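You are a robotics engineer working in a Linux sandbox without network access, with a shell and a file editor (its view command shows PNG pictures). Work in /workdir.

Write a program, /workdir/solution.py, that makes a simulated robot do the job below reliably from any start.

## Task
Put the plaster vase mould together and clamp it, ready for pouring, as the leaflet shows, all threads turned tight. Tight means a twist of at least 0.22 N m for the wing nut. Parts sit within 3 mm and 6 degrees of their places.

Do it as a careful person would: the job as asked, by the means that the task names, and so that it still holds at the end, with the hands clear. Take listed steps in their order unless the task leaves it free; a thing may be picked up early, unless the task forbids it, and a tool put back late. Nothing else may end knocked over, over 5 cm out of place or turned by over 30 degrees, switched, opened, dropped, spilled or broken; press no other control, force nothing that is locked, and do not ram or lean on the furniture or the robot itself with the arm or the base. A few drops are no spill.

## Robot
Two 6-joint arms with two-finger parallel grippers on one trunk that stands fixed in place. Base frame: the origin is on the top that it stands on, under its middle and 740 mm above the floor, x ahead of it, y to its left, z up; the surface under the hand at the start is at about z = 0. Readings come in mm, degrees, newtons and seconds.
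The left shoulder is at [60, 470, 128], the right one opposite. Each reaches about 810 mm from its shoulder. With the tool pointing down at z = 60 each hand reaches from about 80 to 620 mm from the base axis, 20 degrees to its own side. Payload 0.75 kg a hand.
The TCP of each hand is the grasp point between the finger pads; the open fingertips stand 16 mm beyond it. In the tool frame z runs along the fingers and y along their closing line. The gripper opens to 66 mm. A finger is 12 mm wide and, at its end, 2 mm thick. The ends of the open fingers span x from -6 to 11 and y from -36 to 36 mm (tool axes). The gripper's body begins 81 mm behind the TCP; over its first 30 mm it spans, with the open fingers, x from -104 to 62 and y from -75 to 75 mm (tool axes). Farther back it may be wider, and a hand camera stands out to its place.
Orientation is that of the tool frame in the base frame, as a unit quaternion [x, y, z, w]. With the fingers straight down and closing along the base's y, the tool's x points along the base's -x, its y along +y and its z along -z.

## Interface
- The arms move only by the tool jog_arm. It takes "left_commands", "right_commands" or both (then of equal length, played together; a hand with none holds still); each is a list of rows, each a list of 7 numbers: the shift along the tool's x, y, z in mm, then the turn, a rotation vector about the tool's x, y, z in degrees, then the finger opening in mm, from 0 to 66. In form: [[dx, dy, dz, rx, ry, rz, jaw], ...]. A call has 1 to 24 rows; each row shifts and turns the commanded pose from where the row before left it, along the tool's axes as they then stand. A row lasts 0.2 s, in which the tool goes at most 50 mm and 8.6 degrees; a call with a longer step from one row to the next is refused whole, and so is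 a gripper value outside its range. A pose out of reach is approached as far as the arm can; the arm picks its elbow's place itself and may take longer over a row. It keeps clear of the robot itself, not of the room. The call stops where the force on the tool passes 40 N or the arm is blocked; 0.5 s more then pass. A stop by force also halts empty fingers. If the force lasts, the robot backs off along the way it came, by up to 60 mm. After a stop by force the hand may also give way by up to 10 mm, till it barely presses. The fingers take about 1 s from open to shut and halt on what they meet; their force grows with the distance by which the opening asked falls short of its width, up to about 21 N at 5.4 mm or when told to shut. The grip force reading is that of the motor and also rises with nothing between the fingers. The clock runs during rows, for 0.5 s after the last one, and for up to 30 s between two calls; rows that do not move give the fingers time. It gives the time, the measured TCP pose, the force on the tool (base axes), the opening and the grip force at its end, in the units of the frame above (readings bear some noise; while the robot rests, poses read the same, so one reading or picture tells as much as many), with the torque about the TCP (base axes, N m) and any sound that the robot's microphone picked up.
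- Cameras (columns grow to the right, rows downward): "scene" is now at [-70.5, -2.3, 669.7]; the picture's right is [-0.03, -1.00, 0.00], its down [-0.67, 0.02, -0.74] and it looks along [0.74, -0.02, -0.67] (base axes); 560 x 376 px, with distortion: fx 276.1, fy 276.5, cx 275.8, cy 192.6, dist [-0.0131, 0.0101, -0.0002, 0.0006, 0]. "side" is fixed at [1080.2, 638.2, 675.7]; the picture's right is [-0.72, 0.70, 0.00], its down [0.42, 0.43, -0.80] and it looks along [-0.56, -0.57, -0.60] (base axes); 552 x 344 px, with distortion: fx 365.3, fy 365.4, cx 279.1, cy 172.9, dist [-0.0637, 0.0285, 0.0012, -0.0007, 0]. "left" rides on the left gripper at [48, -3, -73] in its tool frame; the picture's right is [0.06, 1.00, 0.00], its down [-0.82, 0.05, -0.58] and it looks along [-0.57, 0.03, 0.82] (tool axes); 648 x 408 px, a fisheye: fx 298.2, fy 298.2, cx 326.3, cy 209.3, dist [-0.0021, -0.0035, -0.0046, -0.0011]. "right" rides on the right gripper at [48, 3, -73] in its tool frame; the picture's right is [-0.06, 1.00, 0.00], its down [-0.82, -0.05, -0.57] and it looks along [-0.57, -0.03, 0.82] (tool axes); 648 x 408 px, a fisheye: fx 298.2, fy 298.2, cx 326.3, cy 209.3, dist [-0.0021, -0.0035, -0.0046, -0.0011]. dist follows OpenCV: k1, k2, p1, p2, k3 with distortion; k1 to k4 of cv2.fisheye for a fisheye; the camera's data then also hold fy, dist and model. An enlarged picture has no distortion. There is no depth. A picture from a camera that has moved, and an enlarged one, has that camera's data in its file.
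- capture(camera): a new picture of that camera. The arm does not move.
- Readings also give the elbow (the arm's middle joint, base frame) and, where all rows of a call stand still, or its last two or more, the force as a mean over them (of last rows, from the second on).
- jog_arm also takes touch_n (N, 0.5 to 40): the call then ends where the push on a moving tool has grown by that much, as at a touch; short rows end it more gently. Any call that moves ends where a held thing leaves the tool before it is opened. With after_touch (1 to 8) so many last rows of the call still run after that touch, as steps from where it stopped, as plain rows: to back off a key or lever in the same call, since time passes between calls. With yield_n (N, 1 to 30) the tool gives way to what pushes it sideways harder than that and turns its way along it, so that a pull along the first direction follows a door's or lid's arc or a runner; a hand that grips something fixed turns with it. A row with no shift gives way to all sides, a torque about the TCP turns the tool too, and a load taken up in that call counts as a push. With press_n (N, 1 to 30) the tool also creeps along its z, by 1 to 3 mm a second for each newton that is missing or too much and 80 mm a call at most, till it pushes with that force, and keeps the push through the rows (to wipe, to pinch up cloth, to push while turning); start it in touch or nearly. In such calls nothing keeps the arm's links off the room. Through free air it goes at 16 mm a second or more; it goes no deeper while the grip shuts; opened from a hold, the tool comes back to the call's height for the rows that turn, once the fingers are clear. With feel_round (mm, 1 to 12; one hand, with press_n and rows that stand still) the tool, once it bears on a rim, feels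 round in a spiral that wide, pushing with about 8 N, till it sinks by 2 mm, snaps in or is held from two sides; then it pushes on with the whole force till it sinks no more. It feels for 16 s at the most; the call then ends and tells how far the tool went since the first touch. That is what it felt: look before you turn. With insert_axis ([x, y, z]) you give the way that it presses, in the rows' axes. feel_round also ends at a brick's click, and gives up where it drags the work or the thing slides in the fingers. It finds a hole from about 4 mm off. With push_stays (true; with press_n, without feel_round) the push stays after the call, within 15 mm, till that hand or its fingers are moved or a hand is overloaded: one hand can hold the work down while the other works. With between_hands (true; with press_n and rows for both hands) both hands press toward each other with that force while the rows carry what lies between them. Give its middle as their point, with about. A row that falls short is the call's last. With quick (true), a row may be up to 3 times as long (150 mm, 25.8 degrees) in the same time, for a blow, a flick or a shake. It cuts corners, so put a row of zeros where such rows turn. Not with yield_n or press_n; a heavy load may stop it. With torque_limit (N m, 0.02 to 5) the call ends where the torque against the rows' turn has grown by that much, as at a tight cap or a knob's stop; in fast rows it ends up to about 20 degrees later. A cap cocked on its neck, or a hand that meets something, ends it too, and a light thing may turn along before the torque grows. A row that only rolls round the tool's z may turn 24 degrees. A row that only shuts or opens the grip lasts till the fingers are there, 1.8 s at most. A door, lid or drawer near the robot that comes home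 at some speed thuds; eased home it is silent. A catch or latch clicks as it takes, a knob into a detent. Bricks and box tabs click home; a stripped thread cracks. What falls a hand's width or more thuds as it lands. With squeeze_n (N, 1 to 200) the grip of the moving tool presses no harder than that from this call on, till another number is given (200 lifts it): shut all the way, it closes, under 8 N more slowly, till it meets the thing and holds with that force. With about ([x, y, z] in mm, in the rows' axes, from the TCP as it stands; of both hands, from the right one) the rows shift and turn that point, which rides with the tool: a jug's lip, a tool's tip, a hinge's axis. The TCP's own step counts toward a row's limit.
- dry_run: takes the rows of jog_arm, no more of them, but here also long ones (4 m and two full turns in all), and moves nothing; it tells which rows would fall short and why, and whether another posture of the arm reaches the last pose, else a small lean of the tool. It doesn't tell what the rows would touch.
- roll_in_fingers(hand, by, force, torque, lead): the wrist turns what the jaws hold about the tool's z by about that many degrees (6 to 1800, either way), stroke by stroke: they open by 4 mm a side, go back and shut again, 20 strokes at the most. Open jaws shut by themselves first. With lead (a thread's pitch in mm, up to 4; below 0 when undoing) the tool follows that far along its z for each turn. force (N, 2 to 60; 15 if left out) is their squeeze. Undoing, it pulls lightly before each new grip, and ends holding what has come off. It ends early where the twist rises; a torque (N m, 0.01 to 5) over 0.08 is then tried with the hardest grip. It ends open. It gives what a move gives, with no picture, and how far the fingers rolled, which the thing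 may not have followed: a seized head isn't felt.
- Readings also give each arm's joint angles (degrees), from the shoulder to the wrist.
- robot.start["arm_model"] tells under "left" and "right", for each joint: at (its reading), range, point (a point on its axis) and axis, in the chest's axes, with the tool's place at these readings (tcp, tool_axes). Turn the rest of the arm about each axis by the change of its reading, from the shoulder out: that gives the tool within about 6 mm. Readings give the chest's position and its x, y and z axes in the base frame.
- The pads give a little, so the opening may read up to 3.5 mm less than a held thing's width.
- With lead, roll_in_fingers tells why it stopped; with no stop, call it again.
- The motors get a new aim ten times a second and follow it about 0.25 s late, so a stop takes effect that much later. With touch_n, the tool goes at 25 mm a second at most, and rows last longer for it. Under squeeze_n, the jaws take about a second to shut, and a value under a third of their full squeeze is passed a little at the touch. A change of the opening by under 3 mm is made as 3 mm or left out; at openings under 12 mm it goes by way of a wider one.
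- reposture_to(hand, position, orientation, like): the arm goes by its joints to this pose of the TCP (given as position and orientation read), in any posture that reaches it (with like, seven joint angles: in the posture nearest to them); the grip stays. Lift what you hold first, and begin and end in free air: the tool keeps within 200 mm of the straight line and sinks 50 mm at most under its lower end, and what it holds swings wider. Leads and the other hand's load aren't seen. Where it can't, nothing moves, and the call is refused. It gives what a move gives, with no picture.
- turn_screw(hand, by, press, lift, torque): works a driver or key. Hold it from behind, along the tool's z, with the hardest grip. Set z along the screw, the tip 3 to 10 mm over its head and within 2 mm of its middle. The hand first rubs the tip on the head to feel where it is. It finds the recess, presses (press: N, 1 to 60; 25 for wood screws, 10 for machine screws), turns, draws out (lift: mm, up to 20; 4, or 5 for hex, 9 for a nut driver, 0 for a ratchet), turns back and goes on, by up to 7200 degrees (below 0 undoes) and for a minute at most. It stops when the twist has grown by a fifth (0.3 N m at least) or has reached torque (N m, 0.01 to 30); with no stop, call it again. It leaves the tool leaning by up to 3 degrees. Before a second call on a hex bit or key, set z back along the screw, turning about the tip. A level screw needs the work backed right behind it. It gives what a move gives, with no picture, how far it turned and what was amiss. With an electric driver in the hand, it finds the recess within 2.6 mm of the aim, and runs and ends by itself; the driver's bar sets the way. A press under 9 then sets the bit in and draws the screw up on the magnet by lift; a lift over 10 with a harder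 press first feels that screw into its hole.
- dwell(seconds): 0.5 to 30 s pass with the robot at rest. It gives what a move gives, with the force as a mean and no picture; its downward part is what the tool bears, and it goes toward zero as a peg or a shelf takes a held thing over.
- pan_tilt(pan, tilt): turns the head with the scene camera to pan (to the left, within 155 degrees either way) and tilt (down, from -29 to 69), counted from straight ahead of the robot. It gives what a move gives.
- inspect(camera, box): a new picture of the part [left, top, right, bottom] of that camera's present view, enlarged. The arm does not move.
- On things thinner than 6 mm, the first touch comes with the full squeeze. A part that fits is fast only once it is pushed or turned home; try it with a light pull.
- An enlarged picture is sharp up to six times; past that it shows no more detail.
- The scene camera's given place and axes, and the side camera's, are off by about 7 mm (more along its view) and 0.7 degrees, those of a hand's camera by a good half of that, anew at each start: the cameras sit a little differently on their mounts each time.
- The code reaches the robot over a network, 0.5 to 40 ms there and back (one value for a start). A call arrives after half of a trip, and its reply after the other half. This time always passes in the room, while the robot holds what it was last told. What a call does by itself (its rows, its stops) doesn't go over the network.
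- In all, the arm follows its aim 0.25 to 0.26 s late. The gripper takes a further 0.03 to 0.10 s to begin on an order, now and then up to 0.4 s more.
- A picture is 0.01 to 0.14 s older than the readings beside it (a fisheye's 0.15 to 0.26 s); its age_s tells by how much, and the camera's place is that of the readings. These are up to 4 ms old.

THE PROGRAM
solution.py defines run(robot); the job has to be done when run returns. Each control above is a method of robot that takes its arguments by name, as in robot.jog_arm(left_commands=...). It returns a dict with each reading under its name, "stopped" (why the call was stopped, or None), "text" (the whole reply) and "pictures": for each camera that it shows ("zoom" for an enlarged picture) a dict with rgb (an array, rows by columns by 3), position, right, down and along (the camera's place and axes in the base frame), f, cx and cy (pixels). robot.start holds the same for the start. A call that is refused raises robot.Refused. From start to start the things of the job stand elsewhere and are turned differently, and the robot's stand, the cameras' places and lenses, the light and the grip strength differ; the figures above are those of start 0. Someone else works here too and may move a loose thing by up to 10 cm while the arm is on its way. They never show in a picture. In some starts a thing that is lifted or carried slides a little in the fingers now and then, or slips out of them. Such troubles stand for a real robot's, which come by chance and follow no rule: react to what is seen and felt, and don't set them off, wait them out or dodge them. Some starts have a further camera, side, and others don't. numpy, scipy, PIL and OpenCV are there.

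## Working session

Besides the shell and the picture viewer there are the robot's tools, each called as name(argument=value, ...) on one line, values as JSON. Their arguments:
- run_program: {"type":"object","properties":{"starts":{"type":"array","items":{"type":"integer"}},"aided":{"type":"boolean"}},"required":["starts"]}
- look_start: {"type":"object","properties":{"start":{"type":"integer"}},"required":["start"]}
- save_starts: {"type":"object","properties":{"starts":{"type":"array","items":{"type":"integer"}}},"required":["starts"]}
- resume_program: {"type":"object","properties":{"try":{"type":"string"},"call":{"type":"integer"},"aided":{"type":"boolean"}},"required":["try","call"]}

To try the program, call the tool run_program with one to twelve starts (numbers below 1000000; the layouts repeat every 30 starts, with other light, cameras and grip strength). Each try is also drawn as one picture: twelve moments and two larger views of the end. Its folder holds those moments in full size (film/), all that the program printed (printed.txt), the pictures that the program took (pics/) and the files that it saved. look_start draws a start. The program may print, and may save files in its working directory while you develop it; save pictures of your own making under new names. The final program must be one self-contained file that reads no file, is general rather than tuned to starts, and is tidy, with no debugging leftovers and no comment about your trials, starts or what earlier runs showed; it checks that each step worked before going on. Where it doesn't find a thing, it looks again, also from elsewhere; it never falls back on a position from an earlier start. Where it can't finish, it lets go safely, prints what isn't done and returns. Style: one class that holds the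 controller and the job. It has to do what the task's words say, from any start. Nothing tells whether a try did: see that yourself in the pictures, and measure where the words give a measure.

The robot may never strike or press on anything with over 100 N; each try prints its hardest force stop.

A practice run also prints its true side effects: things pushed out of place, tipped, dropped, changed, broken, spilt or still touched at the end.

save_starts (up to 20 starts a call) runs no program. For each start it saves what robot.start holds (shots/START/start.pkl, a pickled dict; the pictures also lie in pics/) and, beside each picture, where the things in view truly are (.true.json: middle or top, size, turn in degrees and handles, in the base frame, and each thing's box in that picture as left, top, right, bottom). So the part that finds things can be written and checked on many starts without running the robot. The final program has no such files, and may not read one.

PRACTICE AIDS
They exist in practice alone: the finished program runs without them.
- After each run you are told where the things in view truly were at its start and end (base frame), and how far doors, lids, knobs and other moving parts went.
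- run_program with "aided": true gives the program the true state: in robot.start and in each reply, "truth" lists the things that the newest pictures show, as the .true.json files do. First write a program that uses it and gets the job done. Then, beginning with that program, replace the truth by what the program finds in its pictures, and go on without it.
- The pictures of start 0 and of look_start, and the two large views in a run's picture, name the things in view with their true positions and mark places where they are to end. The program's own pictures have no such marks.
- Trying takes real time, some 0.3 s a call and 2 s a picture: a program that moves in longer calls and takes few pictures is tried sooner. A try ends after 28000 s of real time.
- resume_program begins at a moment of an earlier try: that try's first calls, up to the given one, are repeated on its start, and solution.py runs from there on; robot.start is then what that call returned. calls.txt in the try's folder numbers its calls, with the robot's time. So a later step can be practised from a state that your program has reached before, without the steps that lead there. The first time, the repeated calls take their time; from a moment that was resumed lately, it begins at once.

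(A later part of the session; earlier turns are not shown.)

View /workdir/view/a.png

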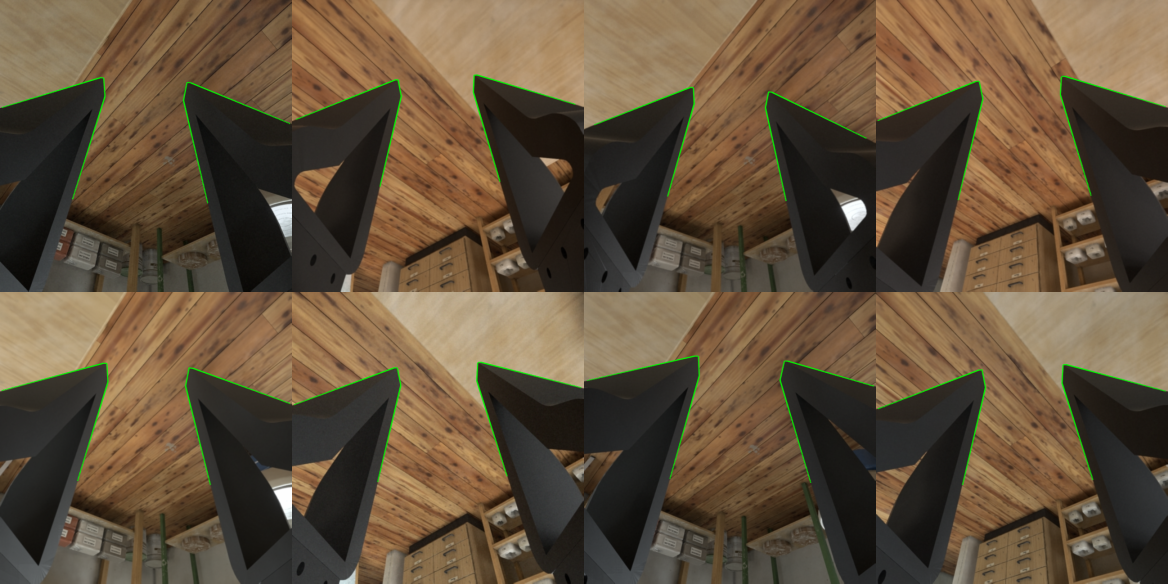

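```bash
cd /workdir && wc src/*.py dev/*.py tools/* && cat src/00_head.py src/10_geom.py src/20_mesh.py
```

```text
   12    44   297 src/00_head.py
   67   212  1589 src/10_geom.py
   61   375  2582 src/20_mesh.py
   95   754  5251 src/25_models.py
   57   411  2791 src/30_arm.py
  210  1393 11047 src/40_vision.py
  127   874  6450 src/45_find.py
   23    73  1519 dev/cal_base.py
   45   167  2979 dev/cal_finger.py
   61   179  4233 dev/cal_parts.py
   47   161  2757 dev/ex.py
   57   166  2766 dev/kin.py
   22    73  1437 dev/t1.py
   43   117  2281 dev/t2.py
   35   152  2495 dev/t3.py
   23   106  1677 dev/t4.py
   37   166  2541 dev/test_find.py
    9    48   620 tools/lay.py
   54   199  3136 tools/lib.py
    1    27   307 tools/mkex.sh
   12    53   627 tools/mont.py
   14    52   898 tools/plot.py
    1    27   197 tools/tf.sh
 1113  5829 60477 total
"""Puts the plaster vase mould together and clamps it, as the leaflet shows."""
from types import SimpleNamespace as Record

import cv2
import numpy as np
from numpy import radians as rad
from numpy.linalg import norm
from scipy.spatial.transform import Rotation

UP = np.array([0.0, 0.0, 1.0])


# ---------------------------------------------------------------- frames (mm, radians, 4 x 4 poses)

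def rot(axis, angle):
    """Rotation matrix about an axis, given as 'x', 'y', 'z' or a unit vector."""
    if isinstance(axis, str):
        axis = np.eye(3)["xyz".index(axis)]
    return cv2.Rodrigues(np.asarray(axis, float) * angle)[0]


def pose(R=None, p=(0, 0, 0)):
    T = np.eye(4)
    T[:3, 3] = p
    if R is not None:
        T[:3, :3] = R
    return T


def inv(T):
    return pose(T[:3, :3].T, -T[:3, :3].T @ T[:3, 3])


def apply(T, points):
    return np.asarray(points, float) @ T[:3, :3].T + T[:3, 3]


def unit(v):
    return v / np.maximum(norm(v, axis=-1, keepdims=True), 1e-9)


def rotvec(R):
    return Rotation.from_matrix(R).as_rotvec()


def nudged(T, d):
    """T shifted by d[:3] and turned about its own origin by d[3:], both in the outer axes."""
    return pose(cv2.Rodrigues(np.asarray(d[3:], float))[0] @ T[:3, :3], T[:3, 3] + d[:3])


def offset(T, origin):
    """The nudge that takes origin to T."""
    return np.r_[T[:3, 3] - origin[:3, 3], rotvec(T[:3, :3] @ origin[:3, :3].T)]


def shifted(T, shift):
    return pose(T[:3, :3], T[:3, 3] + shift)


def raised(T, height):
    return shifted(T, UP * height)


def yawed(angle, p=(0, 0, 0)):
    return pose(rot("z", angle), p)


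def yaw_of(T):
    return np.arctan2(T[1, 0], T[0, 0])


def lean_of(T):
    """Angle between the pose's z and the vertical."""
    return np.arccos(np.clip(T[2, 2], -1, 1))


def wrapped(angle, period=2 * np.pi):
    return (angle + period / 2) % period - period / 2


# ---------------------------------------------------------------- meshes

def loft(rings, caps=True):
    """Triangles that join equally long, anticlockwise rings of points, from the bottom up."""
    rings = np.asarray(rings, float)
    count, n = rings.shape[:2]
    faces = []
    for k in range(count - 1):
        for i in range(n):
            a, b = k * n + i, k * n + (i + 1) % n
            faces += [(a, b, b + n), (a, b + n, a + n)]
    for i in range(n // 2 - 1 if caps else 0):
        j, top = n - 1 - i, (count - 1) * n
        faces += [(i, j, i + 1), (i + 1, j, j - 1), (top + i, top + i + 1, top + j), (top + i + 1, top + j - 1, top + j)]
    return rings.reshape(-1, 3), np.array(faces)


def arc(radius, z, angles):
    return np.c_[radius * np.cos(angles), radius * np.sin(angles), np.full(len(angles), z)]


def lathe(profile, n=32, at=(0, 0, 0), caps=True):
    """Body of revolution from (radius, z) pairs."""
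    angles = np.arange(n) * 2 * np.pi / n
    return loft([arc(r, z, angles) + at for r, z in profile], caps)


def prism(outline, bottom, top):
    return loft([[(x, y, z) for x, y in outline] for z in (bottom, top)])


def block(low, high):
    return prism([(low[0], low[1]), (high[0], low[1]), (high[0], high[1]), (low[0], high[1])], low[2], high[2])


def placed(T, piece):
    return apply(T, piece[0]), piece[1]


def mesh(*pieces, plain=()):
    """Joins pieces to a mesh that knows its edges. Pieces in plain hide things but give no edges to fit."""
    every = [*pieces, *plain]
    starts = np.cumsum([0] + [len(points) for points, _ in every])
    points = np.vstack([points for points, _ in every])
    faces = np.vstack([faces + start for (_, faces), start in zip(every, starts)])
    corners = points[faces]
    normals = unit(np.cross(corners[:, 1] - corners[:, 0], corners[:, 2] - corners[:, 0]))
    beside = {}
    for k, face in enumerate(faces.tolist()):
        for a, b in zip(face, face[1:] + face[:1]):
            if a < starts[len(pieces)]:
                beside.setdefault((min(a, b), max(a, b)), []).append(k)
    edges = np.array(list(beside), int).reshape(-1, 2)
    pairs = np.array([(k[0], k[-1]) for k in beside.values()], int).reshape(-1, 2)
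    bend = np.sum(normals[pairs[:, 0]] * normals[pairs[:, 1]], axis=1)
    sharp = (bend < np.cos(rad(35))) | (pairs[:, 0] == pairs[:, 1])
    middle = (points.min(0) + points.max(0)) / 2
    return Record(points=points, faces=faces, normals=normals, edges=edges, pairs=pairs, sharp=sharp,
                  middle=middle, radius=norm(points - middle, axis=1).max())
```

```bash
cd /workdir && cat src/25_models.py src/30_arm.py
```

```text
# ---------------------------------------------------------------- the things (each with its origin on the mould's axis, z up)

BOARD_TOP, BOARD_HALF = 12.0, np.array([165.0, 420.0])
ROD_X, ROD_RADIUS, ROD_SHOULDER, ROD_TOP = 78.0, 6.6, 112.0, 137.5
DISC_TOP, SIDE_HEIGHT, LEDGE, COLLAR_HEIGHT, YOKE_HEIGHT = 24.4, 70.0, 32.0, 18.0, 10.0


def opening_at(x, y, z, radius, facing=1):
    """The rim of a hole in a level face."""
    return lathe([(radius + 0.1, z + 0.04 * facing), (radius, z + 0.05 * facing)][::facing], 16, (x, y, 0), caps=False)


def tube(inner, outer, height):
    return lathe([(inner, 0), (outer, 0), (outer, height), (inner, height), (inner, 0)], 40, caps=False)


def base_mesh():
    studs = [lathe([(5, DISC_TOP), (3, DISC_TOP + 6.4)], 10, (*at[:2], 0))
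             for at in arc(39, 0, rad([45 + 90 * k + s for k in range(4) for s in (-22, 22)]))]
    rods = [lathe(profile, 12, (x, 0, 0)) for x in (-ROD_X, ROD_X) for profile in
            ([(ROD_RADIUS, 6), (ROD_RADIUS, ROD_SHOULDER)], [(4, ROD_SHOULDER), (4, ROD_TOP - 1), (3.2, ROD_TOP)])]
    return mesh(block((-100, -65, 0), (100, 65, 6)), lathe([(51.3, 6), (51.3, DISC_TOP - 0.8), (50.5, DISC_TOP)], 40),
                lathe([(13.5, DISC_TOP), (13, DISC_TOP + 2.5)], 20), *studs, *rods)


def side_mesh():
    across = np.linspace(-1, 1, 11)
    profile = ((0, 51, 21.2), (24, 51, 26.7), (LEDGE, 51, 27.4), (LEDGE + 0.01, 48, 27.4), (44, 48, 26),
               (67, 48, 22.3), (SIDE_HEIGHT, 46.1, 22.7))
    rings = [np.vstack([arc(outer, z, across * (np.pi / 4 - 0.34 / outer)), arc(inner, z, across * (0.34 / inner - np.pi / 4))])
             for z, outer, inner in profile]
    return mesh(loft(rings), lathe([(5.3, SIDE_HEIGHT), (3.2, SIDE_HEIGHT + 6)], 12, (35, 0, 0)),
                *[opening_at(36.5, y, 0, 6.2, -1) for y in (-14.5, 14.5)])


def nut_mesh():
    wing = prism([(8.5, 3.35), (18.7, 8), (20.6, 20.6), (13, 21.7), (6, 10.8), (7.2, 7.1)], -1.66, 1.66)
    return mesh(lathe([(8.5, 0), (8.5, 11)], 20), opening_at(0, 0, 11, 4.3), opening_at(0, 0, 0, 4.3, -1),
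                *[placed(pose(rot("z", a) @ rot("x", np.pi / 2)), wing) for a in (0, np.pi)])


def yoke_mesh():
    outline = [(-95, -14), (-87, -22), (87, -22), (95, -14), (95, 14), (87, 22), (-87, 22), (-95, 14)]
    return mesh(prism(outline, 0, YOKE_HEIGHT),
                *[opening_at(x, 0, YOKE_HEIGHT, r) for x, r in ((0, 11.8), (-ROD_X, 4.75), (ROD_X, 4.75))])


def fingers_mesh(opening):
    """The ends of the two fingers in the tool frame."""
    sections = ((-30, -18.07, 17.59, 4.62, 3.0, 22.55), (16, -1.26, 8.65, -0.1, -0.1, 1.53))
    body = mesh(*[loft([[(x, s * (opening / 2 + y), z) for x, y in ((low, a), (high, b), (high, out), (low, out))[::s]]
                        for z, low, high, a, b, out in sections]) for s in (1, -1)])
    real = body.points[body.edges][:, :, 2].max(1) > 0
    body.edges, body.pairs, body.sharp = body.edges[real], body.pairs[real], False
    return body


MESH = {
    "base": base_mesh(),
    "side": side_mesh(),
    "hoop": mesh(tube(48.8, 52, 16), block((-6.25, 51.5, 0), (6.25, 69, 16)), block((-6.25, -69, 0), (6.25, -51.5, 16))),
    "collar": mesh(tube(20.6, 47, COLLAR_HEIGHT)),
    "yoke": yoke_mesh(),
    "nut": nut_mesh(),
    "funnel": mesh(lathe([(9, 0), (11, 0), (11, 14), (16, 18), (27, 40), (27, 54), (24, 54), (24, 40), (13, 18), (9, 14), (9, 0)],
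                         28, caps=False)),
    "board": mesh(block((*-BOARD_HALF, BOARD_TOP - 0.1), (*BOARD_HALF, BOARD_TOP))),
    "fittings": mesh(block((-64, 321, BOARD_TOP), (-16, 369, 32)), opening_at(-40, 345, 32, 11.8),
                     *[lathe([(3, BOARD_TOP), (3, 18)], 8, (-50, y, 0)) for y in (180, 255)],
                     *[block((-151, y - 5, BOARD_TOP), (-99, y + 5, 24)) for y in (215, 325)]),
    "leaflet": mesh(loft([[(x, -210, z), (x, 210, z), (x - 3.5, 210, z - 2), (x - 3.5, -210, z - 2)]
                          for x, z in ((96.5, 3), (-54.5, 265))])),
}
COUNT = {"base": 1, "funnel": 1, "hoop": 1, "yoke": 1, "collar": 1, "side": 4, "nut": 2}

# The turn about its own axis after which a thing looks the same, and the ways in which it can lie.
PERIOD = {"base": 180, "side": 360, "hoop": 180, "collar": 90, "yoke": 180, "nut": 180, "funnel": 0}
UPRIGHT, OVERTURNED = np.eye(3), rot("x", np.pi)
RESTS = {
    "base": [UPRIGHT], "hoop": [UPRIGHT], "collar": [UPRIGHT], "yoke": [UPRIGHT, rot("x", np.pi / 2)],
    "side": [UPRIGHT] + [rot("y", np.pi / 2) @ rot("z", rad(a)) for a in (180, 0, 45, -45)],
    "nut": [UPRIGHT, OVERTURNED] + [rot("x", rad(a)) @ rot("z", rad(b)) for a, b in ((70, 0), (90, -15), (90, 15), (120, 0))],
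    "funnel": [UPRIGHT, OVERTURNED, rot("y", rad(90)), rot("y", rad(70))],
}

# Colours against the board's grey: ranges of log(red / green), log(green / blue) and log(green).
PLASTER = ((-0.08, 0.1), (-0.08, 0.12), (0.36, 9))
TINT = {
    "base": ((-9, -0.05), (-9, -0.06), (-1.2, 0.2)), "side": PLASTER, "collar": PLASTER, "leaflet": PLASTER,
    "board": ((-9, 0.08), (-9, 0.1), (-0.55, 0.36)),
    "hoop": ((0.6, 9), (-0.2, 0.3), (-9, 9)), "yoke": ((0.21, 0.36), (0.15, 0.33), (-0.6, -0.1)),
    "funnel": ((0.1, 0.6), (1.05, 9), (-9, 9)), "nut": ((0.08, 0.36), (0.45, 1.05), (-9, 9)),
}


# ---------------------------------------------------------------- the arms' kinematics

HANDS = ("left", "right")
SHOULDER = {"left": np.array([59.9, 469.9, 128.0]), "right": np.array([59.9, -470.1, 128.0])}
UPPER_ARM, FOREARM, WRIST = np.array([59.55, 0.0, 300.0]), 300.0, 199.7
JOINT_SIGNS = {"left": np.array([-1, 1, 1, -1, 1, -1]), "right": np.ones(6)}
DOWNWARD = np.diag([-1.0, 1.0, -1.0])


def turns(axis, angles):
    """Poses that turn about the axis 0, 1 or 2 by an array of angles."""
    angles = np.asarray(angles, float)
    T = np.tile(np.eye(4), (*angles.shape, 1, 1))
    i, j = (axis + 1) % 3, (axis + 2) % 3
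    T[..., i, i] = T[..., j, j] = np.cos(angles)
    T[..., j, i], T[..., i, j] = np.sin(angles), -np.sin(angles)
    return T


def links(hand, q):
    """Poses of the elbow, the wrist and the tool at the joint angles q."""
    elbow = pose(None, SHOULDER[hand]) @ turns(2, q[0]) @ turns(1, q[1]) @ pose(None, UPPER_ARM)
    wrist = elbow @ turns(1, q[2] - np.pi / 2) @ pose(None, (FOREARM, 0, 0))
    tool = wrist @ turns(0, q[3]) @ turns(1, q[4]) @ turns(0, q[5]) @ pose(None, (WRIST, 0, 0)) @ turns(1, np.pi / 2)
    return elbow, wrist, tool


def tool_at(hand, q):
    return links(hand, q)[2]


def joints_for(hand, T):
    """Joint angles for one tool pose or an array of them, with the arm stretched where it is too short."""
    wrist = T[..., :3, 3] - T[..., :3, 2] * WRIST - SHOULDER[hand]
    upper, bend = norm(UPPER_ARM), np.arctan2(UPPER_ARM[0], UPPER_ARM[2])
    span = np.clip(norm(wrist, axis=-1), 30, upper + FOREARM - 1e-6)
    waist = np.arctan2(wrist[..., 1], wrist[..., 0])
    shoulder = (np.arctan2(norm(wrist[..., :2], axis=-1), wrist[..., 2]) - bend
                - np.arccos((upper ** 2 + span ** 2 - FOREARM ** 2) / (2 * upper * span)))
    elbow = np.pi + bend - np.arccos((upper ** 2 + FOREARM ** 2 - span ** 2) / (2 * upper * FOREARM))
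    M = turns(1, np.pi / 2 - shoulder - elbow) @ turns(2, -waist) @ T @ turns(1, -np.pi / 2)
    return np.stack([waist, shoulder, elbow, np.arctan2(M[..., 1, 0], -M[..., 2, 0]),
                     np.arccos(np.clip(M[..., 0, 0], -1, 1)), np.arctan2(M[..., 0, 1], M[..., 0, 2])], axis=-1)


def pointing(hand, p, roll=0.0, tilt=0.0):
    """A tool pose at p, tilted away from the shoulder; at no roll the camera is on the shoulder's side."""
    away = np.arctan2(*(p - SHOULDER[hand])[1::-1])
    return pose(rot("z", away) @ rot("y", -tilt) @ DOWNWARD @ rot("z", roll), p)


def read_joints(reading, hand):
    """Joint angles from a reading: the orientation from its joints, the place from its finer TCP position."""
    q = rad(np.delete(reading[hand + "_joint angles"], 2)) * JOINT_SIGNS[hand]
    return joints_for(hand, pose(tool_at(hand, q)[:3, :3], reading[hand + "_position"]))
```

```bash
cd /workdir && cat src/40_vision.py src/45_find.py
```

```text
# ---------------------------------------------------------------- pictures

def view_of(picture):
    """An enlarged picture with its camera, whose pose takes camera axes to the base frame."""
    u, _, v = np.linalg.svd(np.c_[picture["right"], picture["down"], picture["along"]])
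    rgb = cv2.GaussianBlur(np.asarray(picture["rgb"], np.float32), (0, 0), 0.8)
    size = np.array(rgb.shape[1::-1])
    return Record(pose=pose(u @ v, picture["position"]), rgb=rgb, size=size, frame=np.array([(0, 0), size - 1]),
                  f=np.array([picture["f"], picture.get("fy", picture["f"])]), centre=np.array([picture["cx"], picture["cy"]]),
                  blockers=[], edges={})


def stitched(tiles):
    """One picture from enlarged pictures that were taken from the same place."""
    f = tiles[0]["f"]
    corners = np.array([(np.array([[0, 0], tile["rgb"].shape[1::-1]]) - 0.5 - (tile["cx"], tile["cy"])) * f / tile["f"]
                        for tile in tiles])
    centre = -0.5 - corners[:, 0].min(0)
    size = tuple((corners[:, 1].max(0) + centre).astype(int).tolist())
    total, weight = 0, 1e-6
    for tile in tiles:
        k = f / tile["f"]
        warp = np.array([[k, 0, centre[0] - k * tile["cx"]], [0, k, centre[1] - k * tile["cy"]]])
        ramp = np.minimum.outer(*[np.minimum(np.arange(n) + 0.1, np.arange(n)[::-1] + 0.1) for n in tile["rgb"].shape[:2]])
        ramp = cv2.warpAffine(ramp.astype(np.float32), warp, size)[..., None]
        total = total + ramp * cv2.warpAffine(tile["rgb"], warp, size, flags=cv2.INTER_CUBIC, borderMode=cv2.BORDER_REPLICATE)
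        weight = weight + ramp
    return {**tiles[0], "rgb": total / weight, "cx": centre[0], "cy": centre[1]}


def project(view, points):
    """Pixels of points in the base frame."""
    p = (points - view.pose[:3, 3]) @ view.pose[:3, :3]
    return p[..., :2] / np.maximum(p[..., 2:], 1.0) * view.f + view.centre


def on_plane(view, pixels, z):
    """Where the rays through pixels meet the height z."""
    flat = (np.asarray(pixels, float) - view.centre) / view.f
    rays = np.concatenate([flat, np.ones_like(flat[..., :1])], axis=-1) @ view.pose[:3, :3].T
    return view.pose[:3, 3] + rays * (z - view.pose[2, 3]) / np.minimum(rays[..., 2:], -1e-3)


def in_view(view, pixels, margin=2):
    low, high = np.maximum(view.frame[0], 0), np.minimum(view.frame[1], view.size - 1)
    return np.all((pixels >= low + margin) & (pixels <= high - margin), axis=-1)


def sample(image, pixels):
    """Bilinear values of an image at a two-dimensional array of pixels."""
    return cv2.remap(image, pixels.astype(np.float32), None, cv2.INTER_LINEAR, borderMode=cv2.BORDER_REPLICATE)


def hidden(eye, points, bodies, slack=1.0):
    """Which points are hidden from the eye by bodies, a list of (mesh, pose)."""
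    rays = points - eye
    reach = norm(rays, axis=1)
    rays = (rays / reach[:, None]).astype(np.float32)
    result = np.zeros(len(points), bool)
    for body, T in bodies:
        middle = apply(T, body.middle) - eye
        near = np.flatnonzero(~result & (norm(np.cross(rays, middle), axis=1) < body.radius))
        if not len(near):
            continue
        corners = (apply(T, body.points) - eye)[body.faces]
        normals = body.normals @ T[:3, :3].T
        height = np.sum(normals * corners[:, 0], axis=1)
        front = height < 0
        corners, normals, height = corners[front], normals[front], height[front]
        inside = np.ones((len(near), len(corners)), bool)
        for i in range(3):
            inside &= rays[near] @ np.cross(corners[:, i], corners[:, i - 2]).T.astype(np.float32) <= 0
        ray, face = np.nonzero(inside)
        depth = height[face] / np.minimum(np.sum(rays[near[ray]] * normals[face], axis=1), -1e-9)
        result[near[ray[depth < reach[near[ray]] - slack]]] = True
    return result


def edge_points(view, body, T, others=(), count=260):
    """Evenly spread points on the edges that show: (points, their edges' directions, whether on the outline)."""
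    eye = view.pose[:3, 3]
    facing = np.sum(body.normals * (apply(inv(T), eye) - body.points[body.faces[:, 0]]), axis=1) > 0
    a, b = facing[body.pairs].T
    chosen = np.flatnonzero((a != b) | (body.sharp & a))
    ends = body.points[body.edges[chosen]]
    pixels = np.clip(project(view, apply(T, ends)), -0.3 * view.size, 1.3 * view.size)
    run = np.r_[0, np.cumsum(norm(pixels[:, 1] - pixels[:, 0], axis=1) + 1e-6)]
    spots = np.arange(0.5, count) * run[-1] / count
    k = np.searchsorted(run, spots) - 1
    part = ((spots - run[k]) / (run[k + 1] - run[k]))[:, None]
    points = ends[k, 0] * (1 - part) + ends[k, 1] * part
    along = unit(ends[k, 1] - ends[k, 0])
    world = apply(T, points)
    keep = in_view(view, project(view, world), 4) & (apply(inv(view.pose), world)[:, 2] > 10)
    keep[keep] = ~hidden(eye, world[keep], [(body, T), *others, *view.blockers], 2.5)
    return Record(points=points[keep], along=along[keep], outline=(a != b)[chosen][k][keep],
                  edge=chosen[k][keep], part=part[keep], share=keep.mean())


def edge_frames(view, T, found):
    """Pixels of edge points and the unit normals of their edges in the picture."""
    pixels = project(view, apply(T, found.points))
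    tangents = unit(project(view, apply(T, found.points + 0.2 * found.along)) - pixels)
    return pixels, np.c_[-tangents[:, 1], tangents[:, 0]]


def nearest_steps(view, pixels, normals, span):
    """For each pixel: the distance along its normal to the likeliest step in colour, and a weight for it."""
    steps = np.arange(-span - 2, span + 3)
    line = pixels[:, None] + steps[None, :, None] * normals[:, None]
    side = np.c_[normals[:, 1], -normals[:, 0]][:, None]
    profile = sum(sample(view.rgb, line + k * side) for k in (-2, -1, 0, 1, 2)) / 5
    slope = norm(profile[:, 2:] - profile[:, :-2], axis=2)
    left, mid, right = slope[:, :-2], slope[:, 1:-1], slope[:, 2:]
    strength = np.where((mid >= left) & (mid > right), mid / (profile[:, 2:-2].mean(2) + 20), 0)
    merit = strength / (strength + 0.15) * np.exp(-(steps[2:-2] / span) ** 2)
    best = (np.arange(len(pixels)), merit.argmax(1))
    fine = 0.5 * (left - right)[best] / np.minimum((left - 2 * mid + right)[best], -1e-6)
    return steps[2:-2][best[1]] + np.clip(fine, -0.5, 0.5), np.clip((strength[best] - 0.02) / 0.1, 0, 1)


def pixel_motion(view, T, points, normals):
    """How far each edge point moves along its normal for each component of a nudge of T."""
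    world = apply(T, points)
    here = project(view, world)
    pull = np.stack([np.sum((project(view, world + 0.1 * e) - here) * normals, axis=1) / 0.1 for e in np.eye(3)], 1)
    return np.c_[pull, np.cross(world - T[:3, 3], pull)]


def fit(views, body, T, spread, others=(), spans=(12, 8, 5, 3, 2), prior=None, count=260):
    """Moves the pose T until the body's edges lie on those in the views.

    spread is how far (mm, radians) the six parts of a nudge may be expected to take the pose from prior.
    Gives the pose, the share of visible edge that was matched, and the share of edge that is visible.
    """
    prior = T if prior is None else prior
    stiffness = np.diag(1 / np.asarray(spread, float) ** 2)
    result = Record(pose=T, score=0.0, share=0.0, certainty=stiffness)
    for span in spans:
        rows, gaps, weights, shares = [], [], [], []
        for view in views:
            found = edge_points(view, body, T, others, count)
            if len(found.points) > 8:
                pixels, normals = edge_frames(view, T, found)
                gap, weight = nearest_steps(view, pixels, normals, span)
                rows.append(pixel_motion(view, T, found.points, normals))
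                gaps.append(gap)
                weights.append(weight)
                shares.append(found.share)
        if not rows:
            return Record(pose=T, score=0.0, share=0.0, certainty=stiffness)
        J, gap, weight = np.vstack(rows), np.concatenate(gaps), np.concatenate(weights)
        step, away = np.zeros(6), offset(T, prior)
        for scale in np.geomspace(span, max(span / 4, 0.7), 6):
            w = weight / (1 + ((gap - J @ step) / scale) ** 2) ** 2 / (3 * max(scale, 1.0) ** 2) * 260 / count
            certainty = J.T @ (J * w[:, None]) + stiffness
            step = np.linalg.solve(certainty, J.T @ (w * gap) - stiffness @ away)
        T = nudged(T, step)
        score = np.mean(np.sqrt(weight) * np.exp(-((gap - J @ step) / 1.5) ** 2))
        result = Record(pose=T, score=score, share=max(shares), certainty=certainty)
    return result


def edge_maps(view, blur):
    """For eight directions of the normal: how near each pixel lies to an edge that runs that way."""
    if blur not in view.edges:
        gx, gy = (cv2.Sobel(np.log(np.maximum(view.rgb, 0) + 20), cv2.CV_32F, *d, scale=0.25) for d in ((1, 0), (0, 1)))
        xx, yy, xy = (gx * gx).sum(2), (gy * gy).sum(2), (gx * gy).sum(2)
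        strength = np.clip((np.sqrt(xx + yy) - 0.04) / 0.15, 0, 1)
        angle = 0.5 * np.arctan2(2 * xy, xx - yy)
        disc = cv2.getStructuringElement(cv2.MORPH_ELLIPSE, (blur | 1, blur | 1))
        maps = []
        for k in range(8):
            spread = cv2.GaussianBlur(cv2.dilate(strength * np.cos(angle - k * np.pi / 8) ** 8, disc), (0, 0), blur / 2)
            maps.append(spread - 0.6 * cv2.blur(spread, (8 * blur, 8 * blur)))
        view.edges[blur] = np.array(maps)
    return view.edges[blur]


def slide(view, body, guesses, reach, others=(), keep=4, blur=5):
    """Slides each guessed pose level over the view by up to reach (mm); the best placings, best first."""
    maps, results = edge_maps(view, blur), []
    for T in guesses:
        found = edge_points(view, body, T, others, 140)
        if len(found.points) < 20:
            continue
        pixels, normals = edge_frames(view, T, found)
        bins = np.round(np.arctan2(normals[:, 1], normals[:, 0]) * 8 / np.pi).astype(int) % 8
        world = apply(T, found.points)
        motion = np.stack([project(view, world + e) - pixels for e in np.eye(3)[:2]], 1)
        pitch = max(0.7 * blur / norm(motion, axis=2).mean(), reach / 22)
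        grid = np.mgrid[-reach:reach + 1e-3:pitch, -reach:reach + 1e-3:pitch].reshape(2, -1).T
        grid = grid[norm(grid, axis=1) <= reach * 1.05]
        spots = np.clip(pixels[:, None] + grid @ motion, 0, view.size - 1).round().astype(int)
        score = maps[bins[:, None], spots[..., 1], spots[..., 0]].mean(0)
        results.append((score.max(), shifted(T, [*grid[score.argmax()], 0])))
    results.sort(key=lambda r: -r[0])
    return [T for _, T in results[:keep]]



def silhouette(view, body, T):
    """Mask of the pixels that a body covers."""
    mask = np.zeros(view.rgb.shape[:2], np.uint8)
    points = apply(T, body.points)
    ahead = (apply(inv(view.pose), points)[:, 2] > 5)[body.faces].all(1)
    for corners in (np.clip(project(view, points), -2e4, 2e4) * 8).astype(np.int32)[body.faces[ahead]]:
        cv2.fillConvexPoly(mask, corners, 1, shift=3)
    return mask


# ---------------------------------------------------------------- finding things

TABLE = np.array([[120.0, -580.0], [650.0, 580.0]])
SEEN = 0.55


def scale_at(view, point):
    """Pixels to the millimetre at a point."""
    return view.f[0] / max(apply(inv(view.pose), point)[2], 10)


def around(view, point, radius, scale):
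    """The part of a view that lies round a point, resampled to a scale."""
    k = min(scale / scale_at(view, point), 2.0)
    half = int(1.25 * radius * scale_at(view, point) * k) + 12
    shift = half - project(view, point) * k
    rgb = cv2.GaussianBlur(view.rgb, (0, 0), 0.5 / k) if k < 0.7 else view.rgb
    rgb = cv2.warpAffine(rgb, np.c_[np.eye(2) * k, shift], (2 * half, 2 * half), borderMode=cv2.BORDER_REPLICATE)
    return Record(pose=view.pose, rgb=rgb, size=np.array([2 * half] * 2), f=view.f * k, centre=view.centre * k + shift,
                  frame=view.frame * k + shift, blockers=view.blockers, edges={})


def locate(view, kind, guesses, reach, others=(), tilt=0.1, keep=4):
    """The best fit of a thing within reach (mm) of one of the guessed poses."""
    body = MESH[kind]
    middles = np.array([apply(T, body.middle) for T in guesses])
    small = around(view, middles.mean(0), body.radius + reach + np.ptp(middles, axis=0).max() / 2, 2 / (body.radius / 25) ** 0.5)
    spread = (8, 8, 5, tilt, tilt, 0.2)
    fits = [fit([small], body, T, spread, others, (9, 6, 4, 3), count=160) for T in slide(small, body, guesses, reach, others, keep)]
    if not fits:
        return Record(pose=guesses[0], score=0.0, share=0.0)
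    best = max(fits, key=lambda found: found.score)
    first = int(np.clip(3 * view.f[0] / small.f[0], 3, 12))
    return fit([view], body, best.pose, spread, others, (first, (first + 3) // 2, 3))


def tinted(view, kind):
    """Mask of the pixels that have a kind's colour."""
    r, g, b = np.moveaxis(np.log((view.rgb + 3) / (view.grey + 3)), 2, 0)
    return np.all([(low < v) & (v < high) for v, (low, high) in zip((r - g, g - b, g), TINT[kind])], axis=0).astype(np.uint8)


def patch(view, low, high):
    """Mask of a box on the table."""
    return silhouette(view, mesh(block(low, high)), np.eye(4))


def floor_under(board, point):
    return BOARD_TOP if np.all(np.abs(apply(inv(board), point)[:2]) < BOARD_HALF) else 0.0


def resting(kind, R, point, floor):
    """The pose of a thing that is turned by R, has its middle over a point and lies on a floor."""
    T = pose(R, point - R @ MESH[kind].middle)
    return raised(T, floor - apply(T, MESH[kind].points)[:, 2].min())


def ways_to_lie(view, kind, pixel, board):
    """Poses in which a thing would show its colour at a pixel: a list for each way that it can lie."""
    ways = []
    for k, R in enumerate(RESTS[kind]):
        height = np.ptp(MESH[kind].points @ R[2]) * {"base": 0.05, "side": 0.8}.get(kind, 0.5)
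        floor = floor_under(board, on_plane(view, pixel, BOARD_TOP + height)) + (12 if kind == "yoke" and not k else 0)
        point = on_plane(view, pixel, floor + height)
        period = PERIOD[kind] if abs(R[2, 2]) > 0.9 else 360
        step = {"base": 8, "yoke": 8, "hoop": 12, "collar": 90}.get(kind, 20)
        ways.append([resting(kind, rot("z", rad(a)) @ R, point, floor) for a in range(0, max(period, 1), step)])
    return ways


def search(view, kind, count, board, others):
    """Up to count things of a kind that the view shows besides the other bodies."""
    body, found = MESH[kind], []
    colour = tinted(view, kind)
    left = cv2.morphologyEx(colour, cv2.MORPH_OPEN, np.ones((3, 3))) & patch(view, (*TABLE[0], 0), (*TABLE[1], 90 if kind == "side" else 30))
    for other in [*others, *view.blockers]:
        left &= 1 - cv2.dilate(silhouette(view, *other), np.ones((5, 5)))
    for _ in range(count + 5):
        gap = int(body.radius * 0.2 * scale_at(view, on_plane(view, view.size / 2, 0))) | 1
        _, labels = cv2.connectedComponents(cv2.dilate(left, np.ones((gap, gap))))
        labels *= left
        if len(found) == count or not labels.any():
            break
        blob = (labels == np.bincount(labels.ravel())[1:].argmax() + 1).astype(np.uint8)
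        pixels = np.argwhere(blob)[:, ::-1]
        scale = scale_at(view, on_plane(view, pixels.mean(0), 30))
        if len(pixels) < 0.06 * (body.radius * scale) ** 2:
            break
        middle = pixels.mean(0)
        if kind == "side":
            middle = np.argwhere((depth := cv2.blur(blob.astype(np.float32), (int(30 * scale),) * 2)) == depth.max())[0, ::-1]
        bodies = [*others, *[(body, T) for T in found]]
        best = Record(score=0.0)
        for guesses in ways_to_lie(view, kind, middle, board):
            tried = locate(view, kind, guesses, min(0.8 * body.radius, 45), bodies, 0.25 if kind == "nut" else 0.05)
            mask = silhouette(view, body, tried.pose)
            near = np.sum(blob & mask) / min(len(pixels), 0.25 * mask.sum() + 1)
            tried.score *= min(1.0, near + 0.3) * min(1.0, tried.share / 0.3)
            if tried.score > best.score:
                best = tried
            if best.score > 0.78:
                break
        if best.score > SEEN:
            found.append(best.pose)
            left &= 1 - cv2.dilate(silhouette(view, body, best.pose), np.ones((7, 7)))
        else:
            left &= 1 - blob
    return found


def wide_fit(view, kind, guesses, spread):
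    """Fits a big, flat thing: first so that it covers most of its colour, then to that colour's outline."""
    body = MESH[kind]
    mask = cv2.morphologyEx(tinted(view, kind), cv2.MORPH_CLOSE, np.ones((7, 7))).astype(np.float32)
    plain = Record(**{**vars(view), "rgb": cv2.GaussianBlur(np.dstack([60 + 120 * mask] * 3), (0, 0), 1.5)})
    worth = lambda T: np.sum(mask[::2, ::2][silhouette(view, body, T)[::2, ::2] > 0] - 0.5)
    T = max(guesses, key=worth)
    for size in np.repeat([2, 1, 0.4], 4):
        T = max([T] + [nudged(T, sign * size * step) for step in np.diag(spread)[[0, 1, 5]] for sign in (1, -1)], key=worth)
    best = fit([plain], body, T, spread, spans=(20, 12, 8, 5), count=500)
    back = unit(T[:3, 3] - view.pose[:3, 3]) * spread[2]
    for _ in range(2):
        starts = [shifted(best.pose, k * back + (0, y, 0)) for k in (-1, 0, 1) for y in (-30, -15, -6, 0, 6, 15, 30)]
        best = max((fit([view], body, start, spread, spans=(6, 4, 3), count=400) for start in starts), key=lambda found: found.score)
    return best
```

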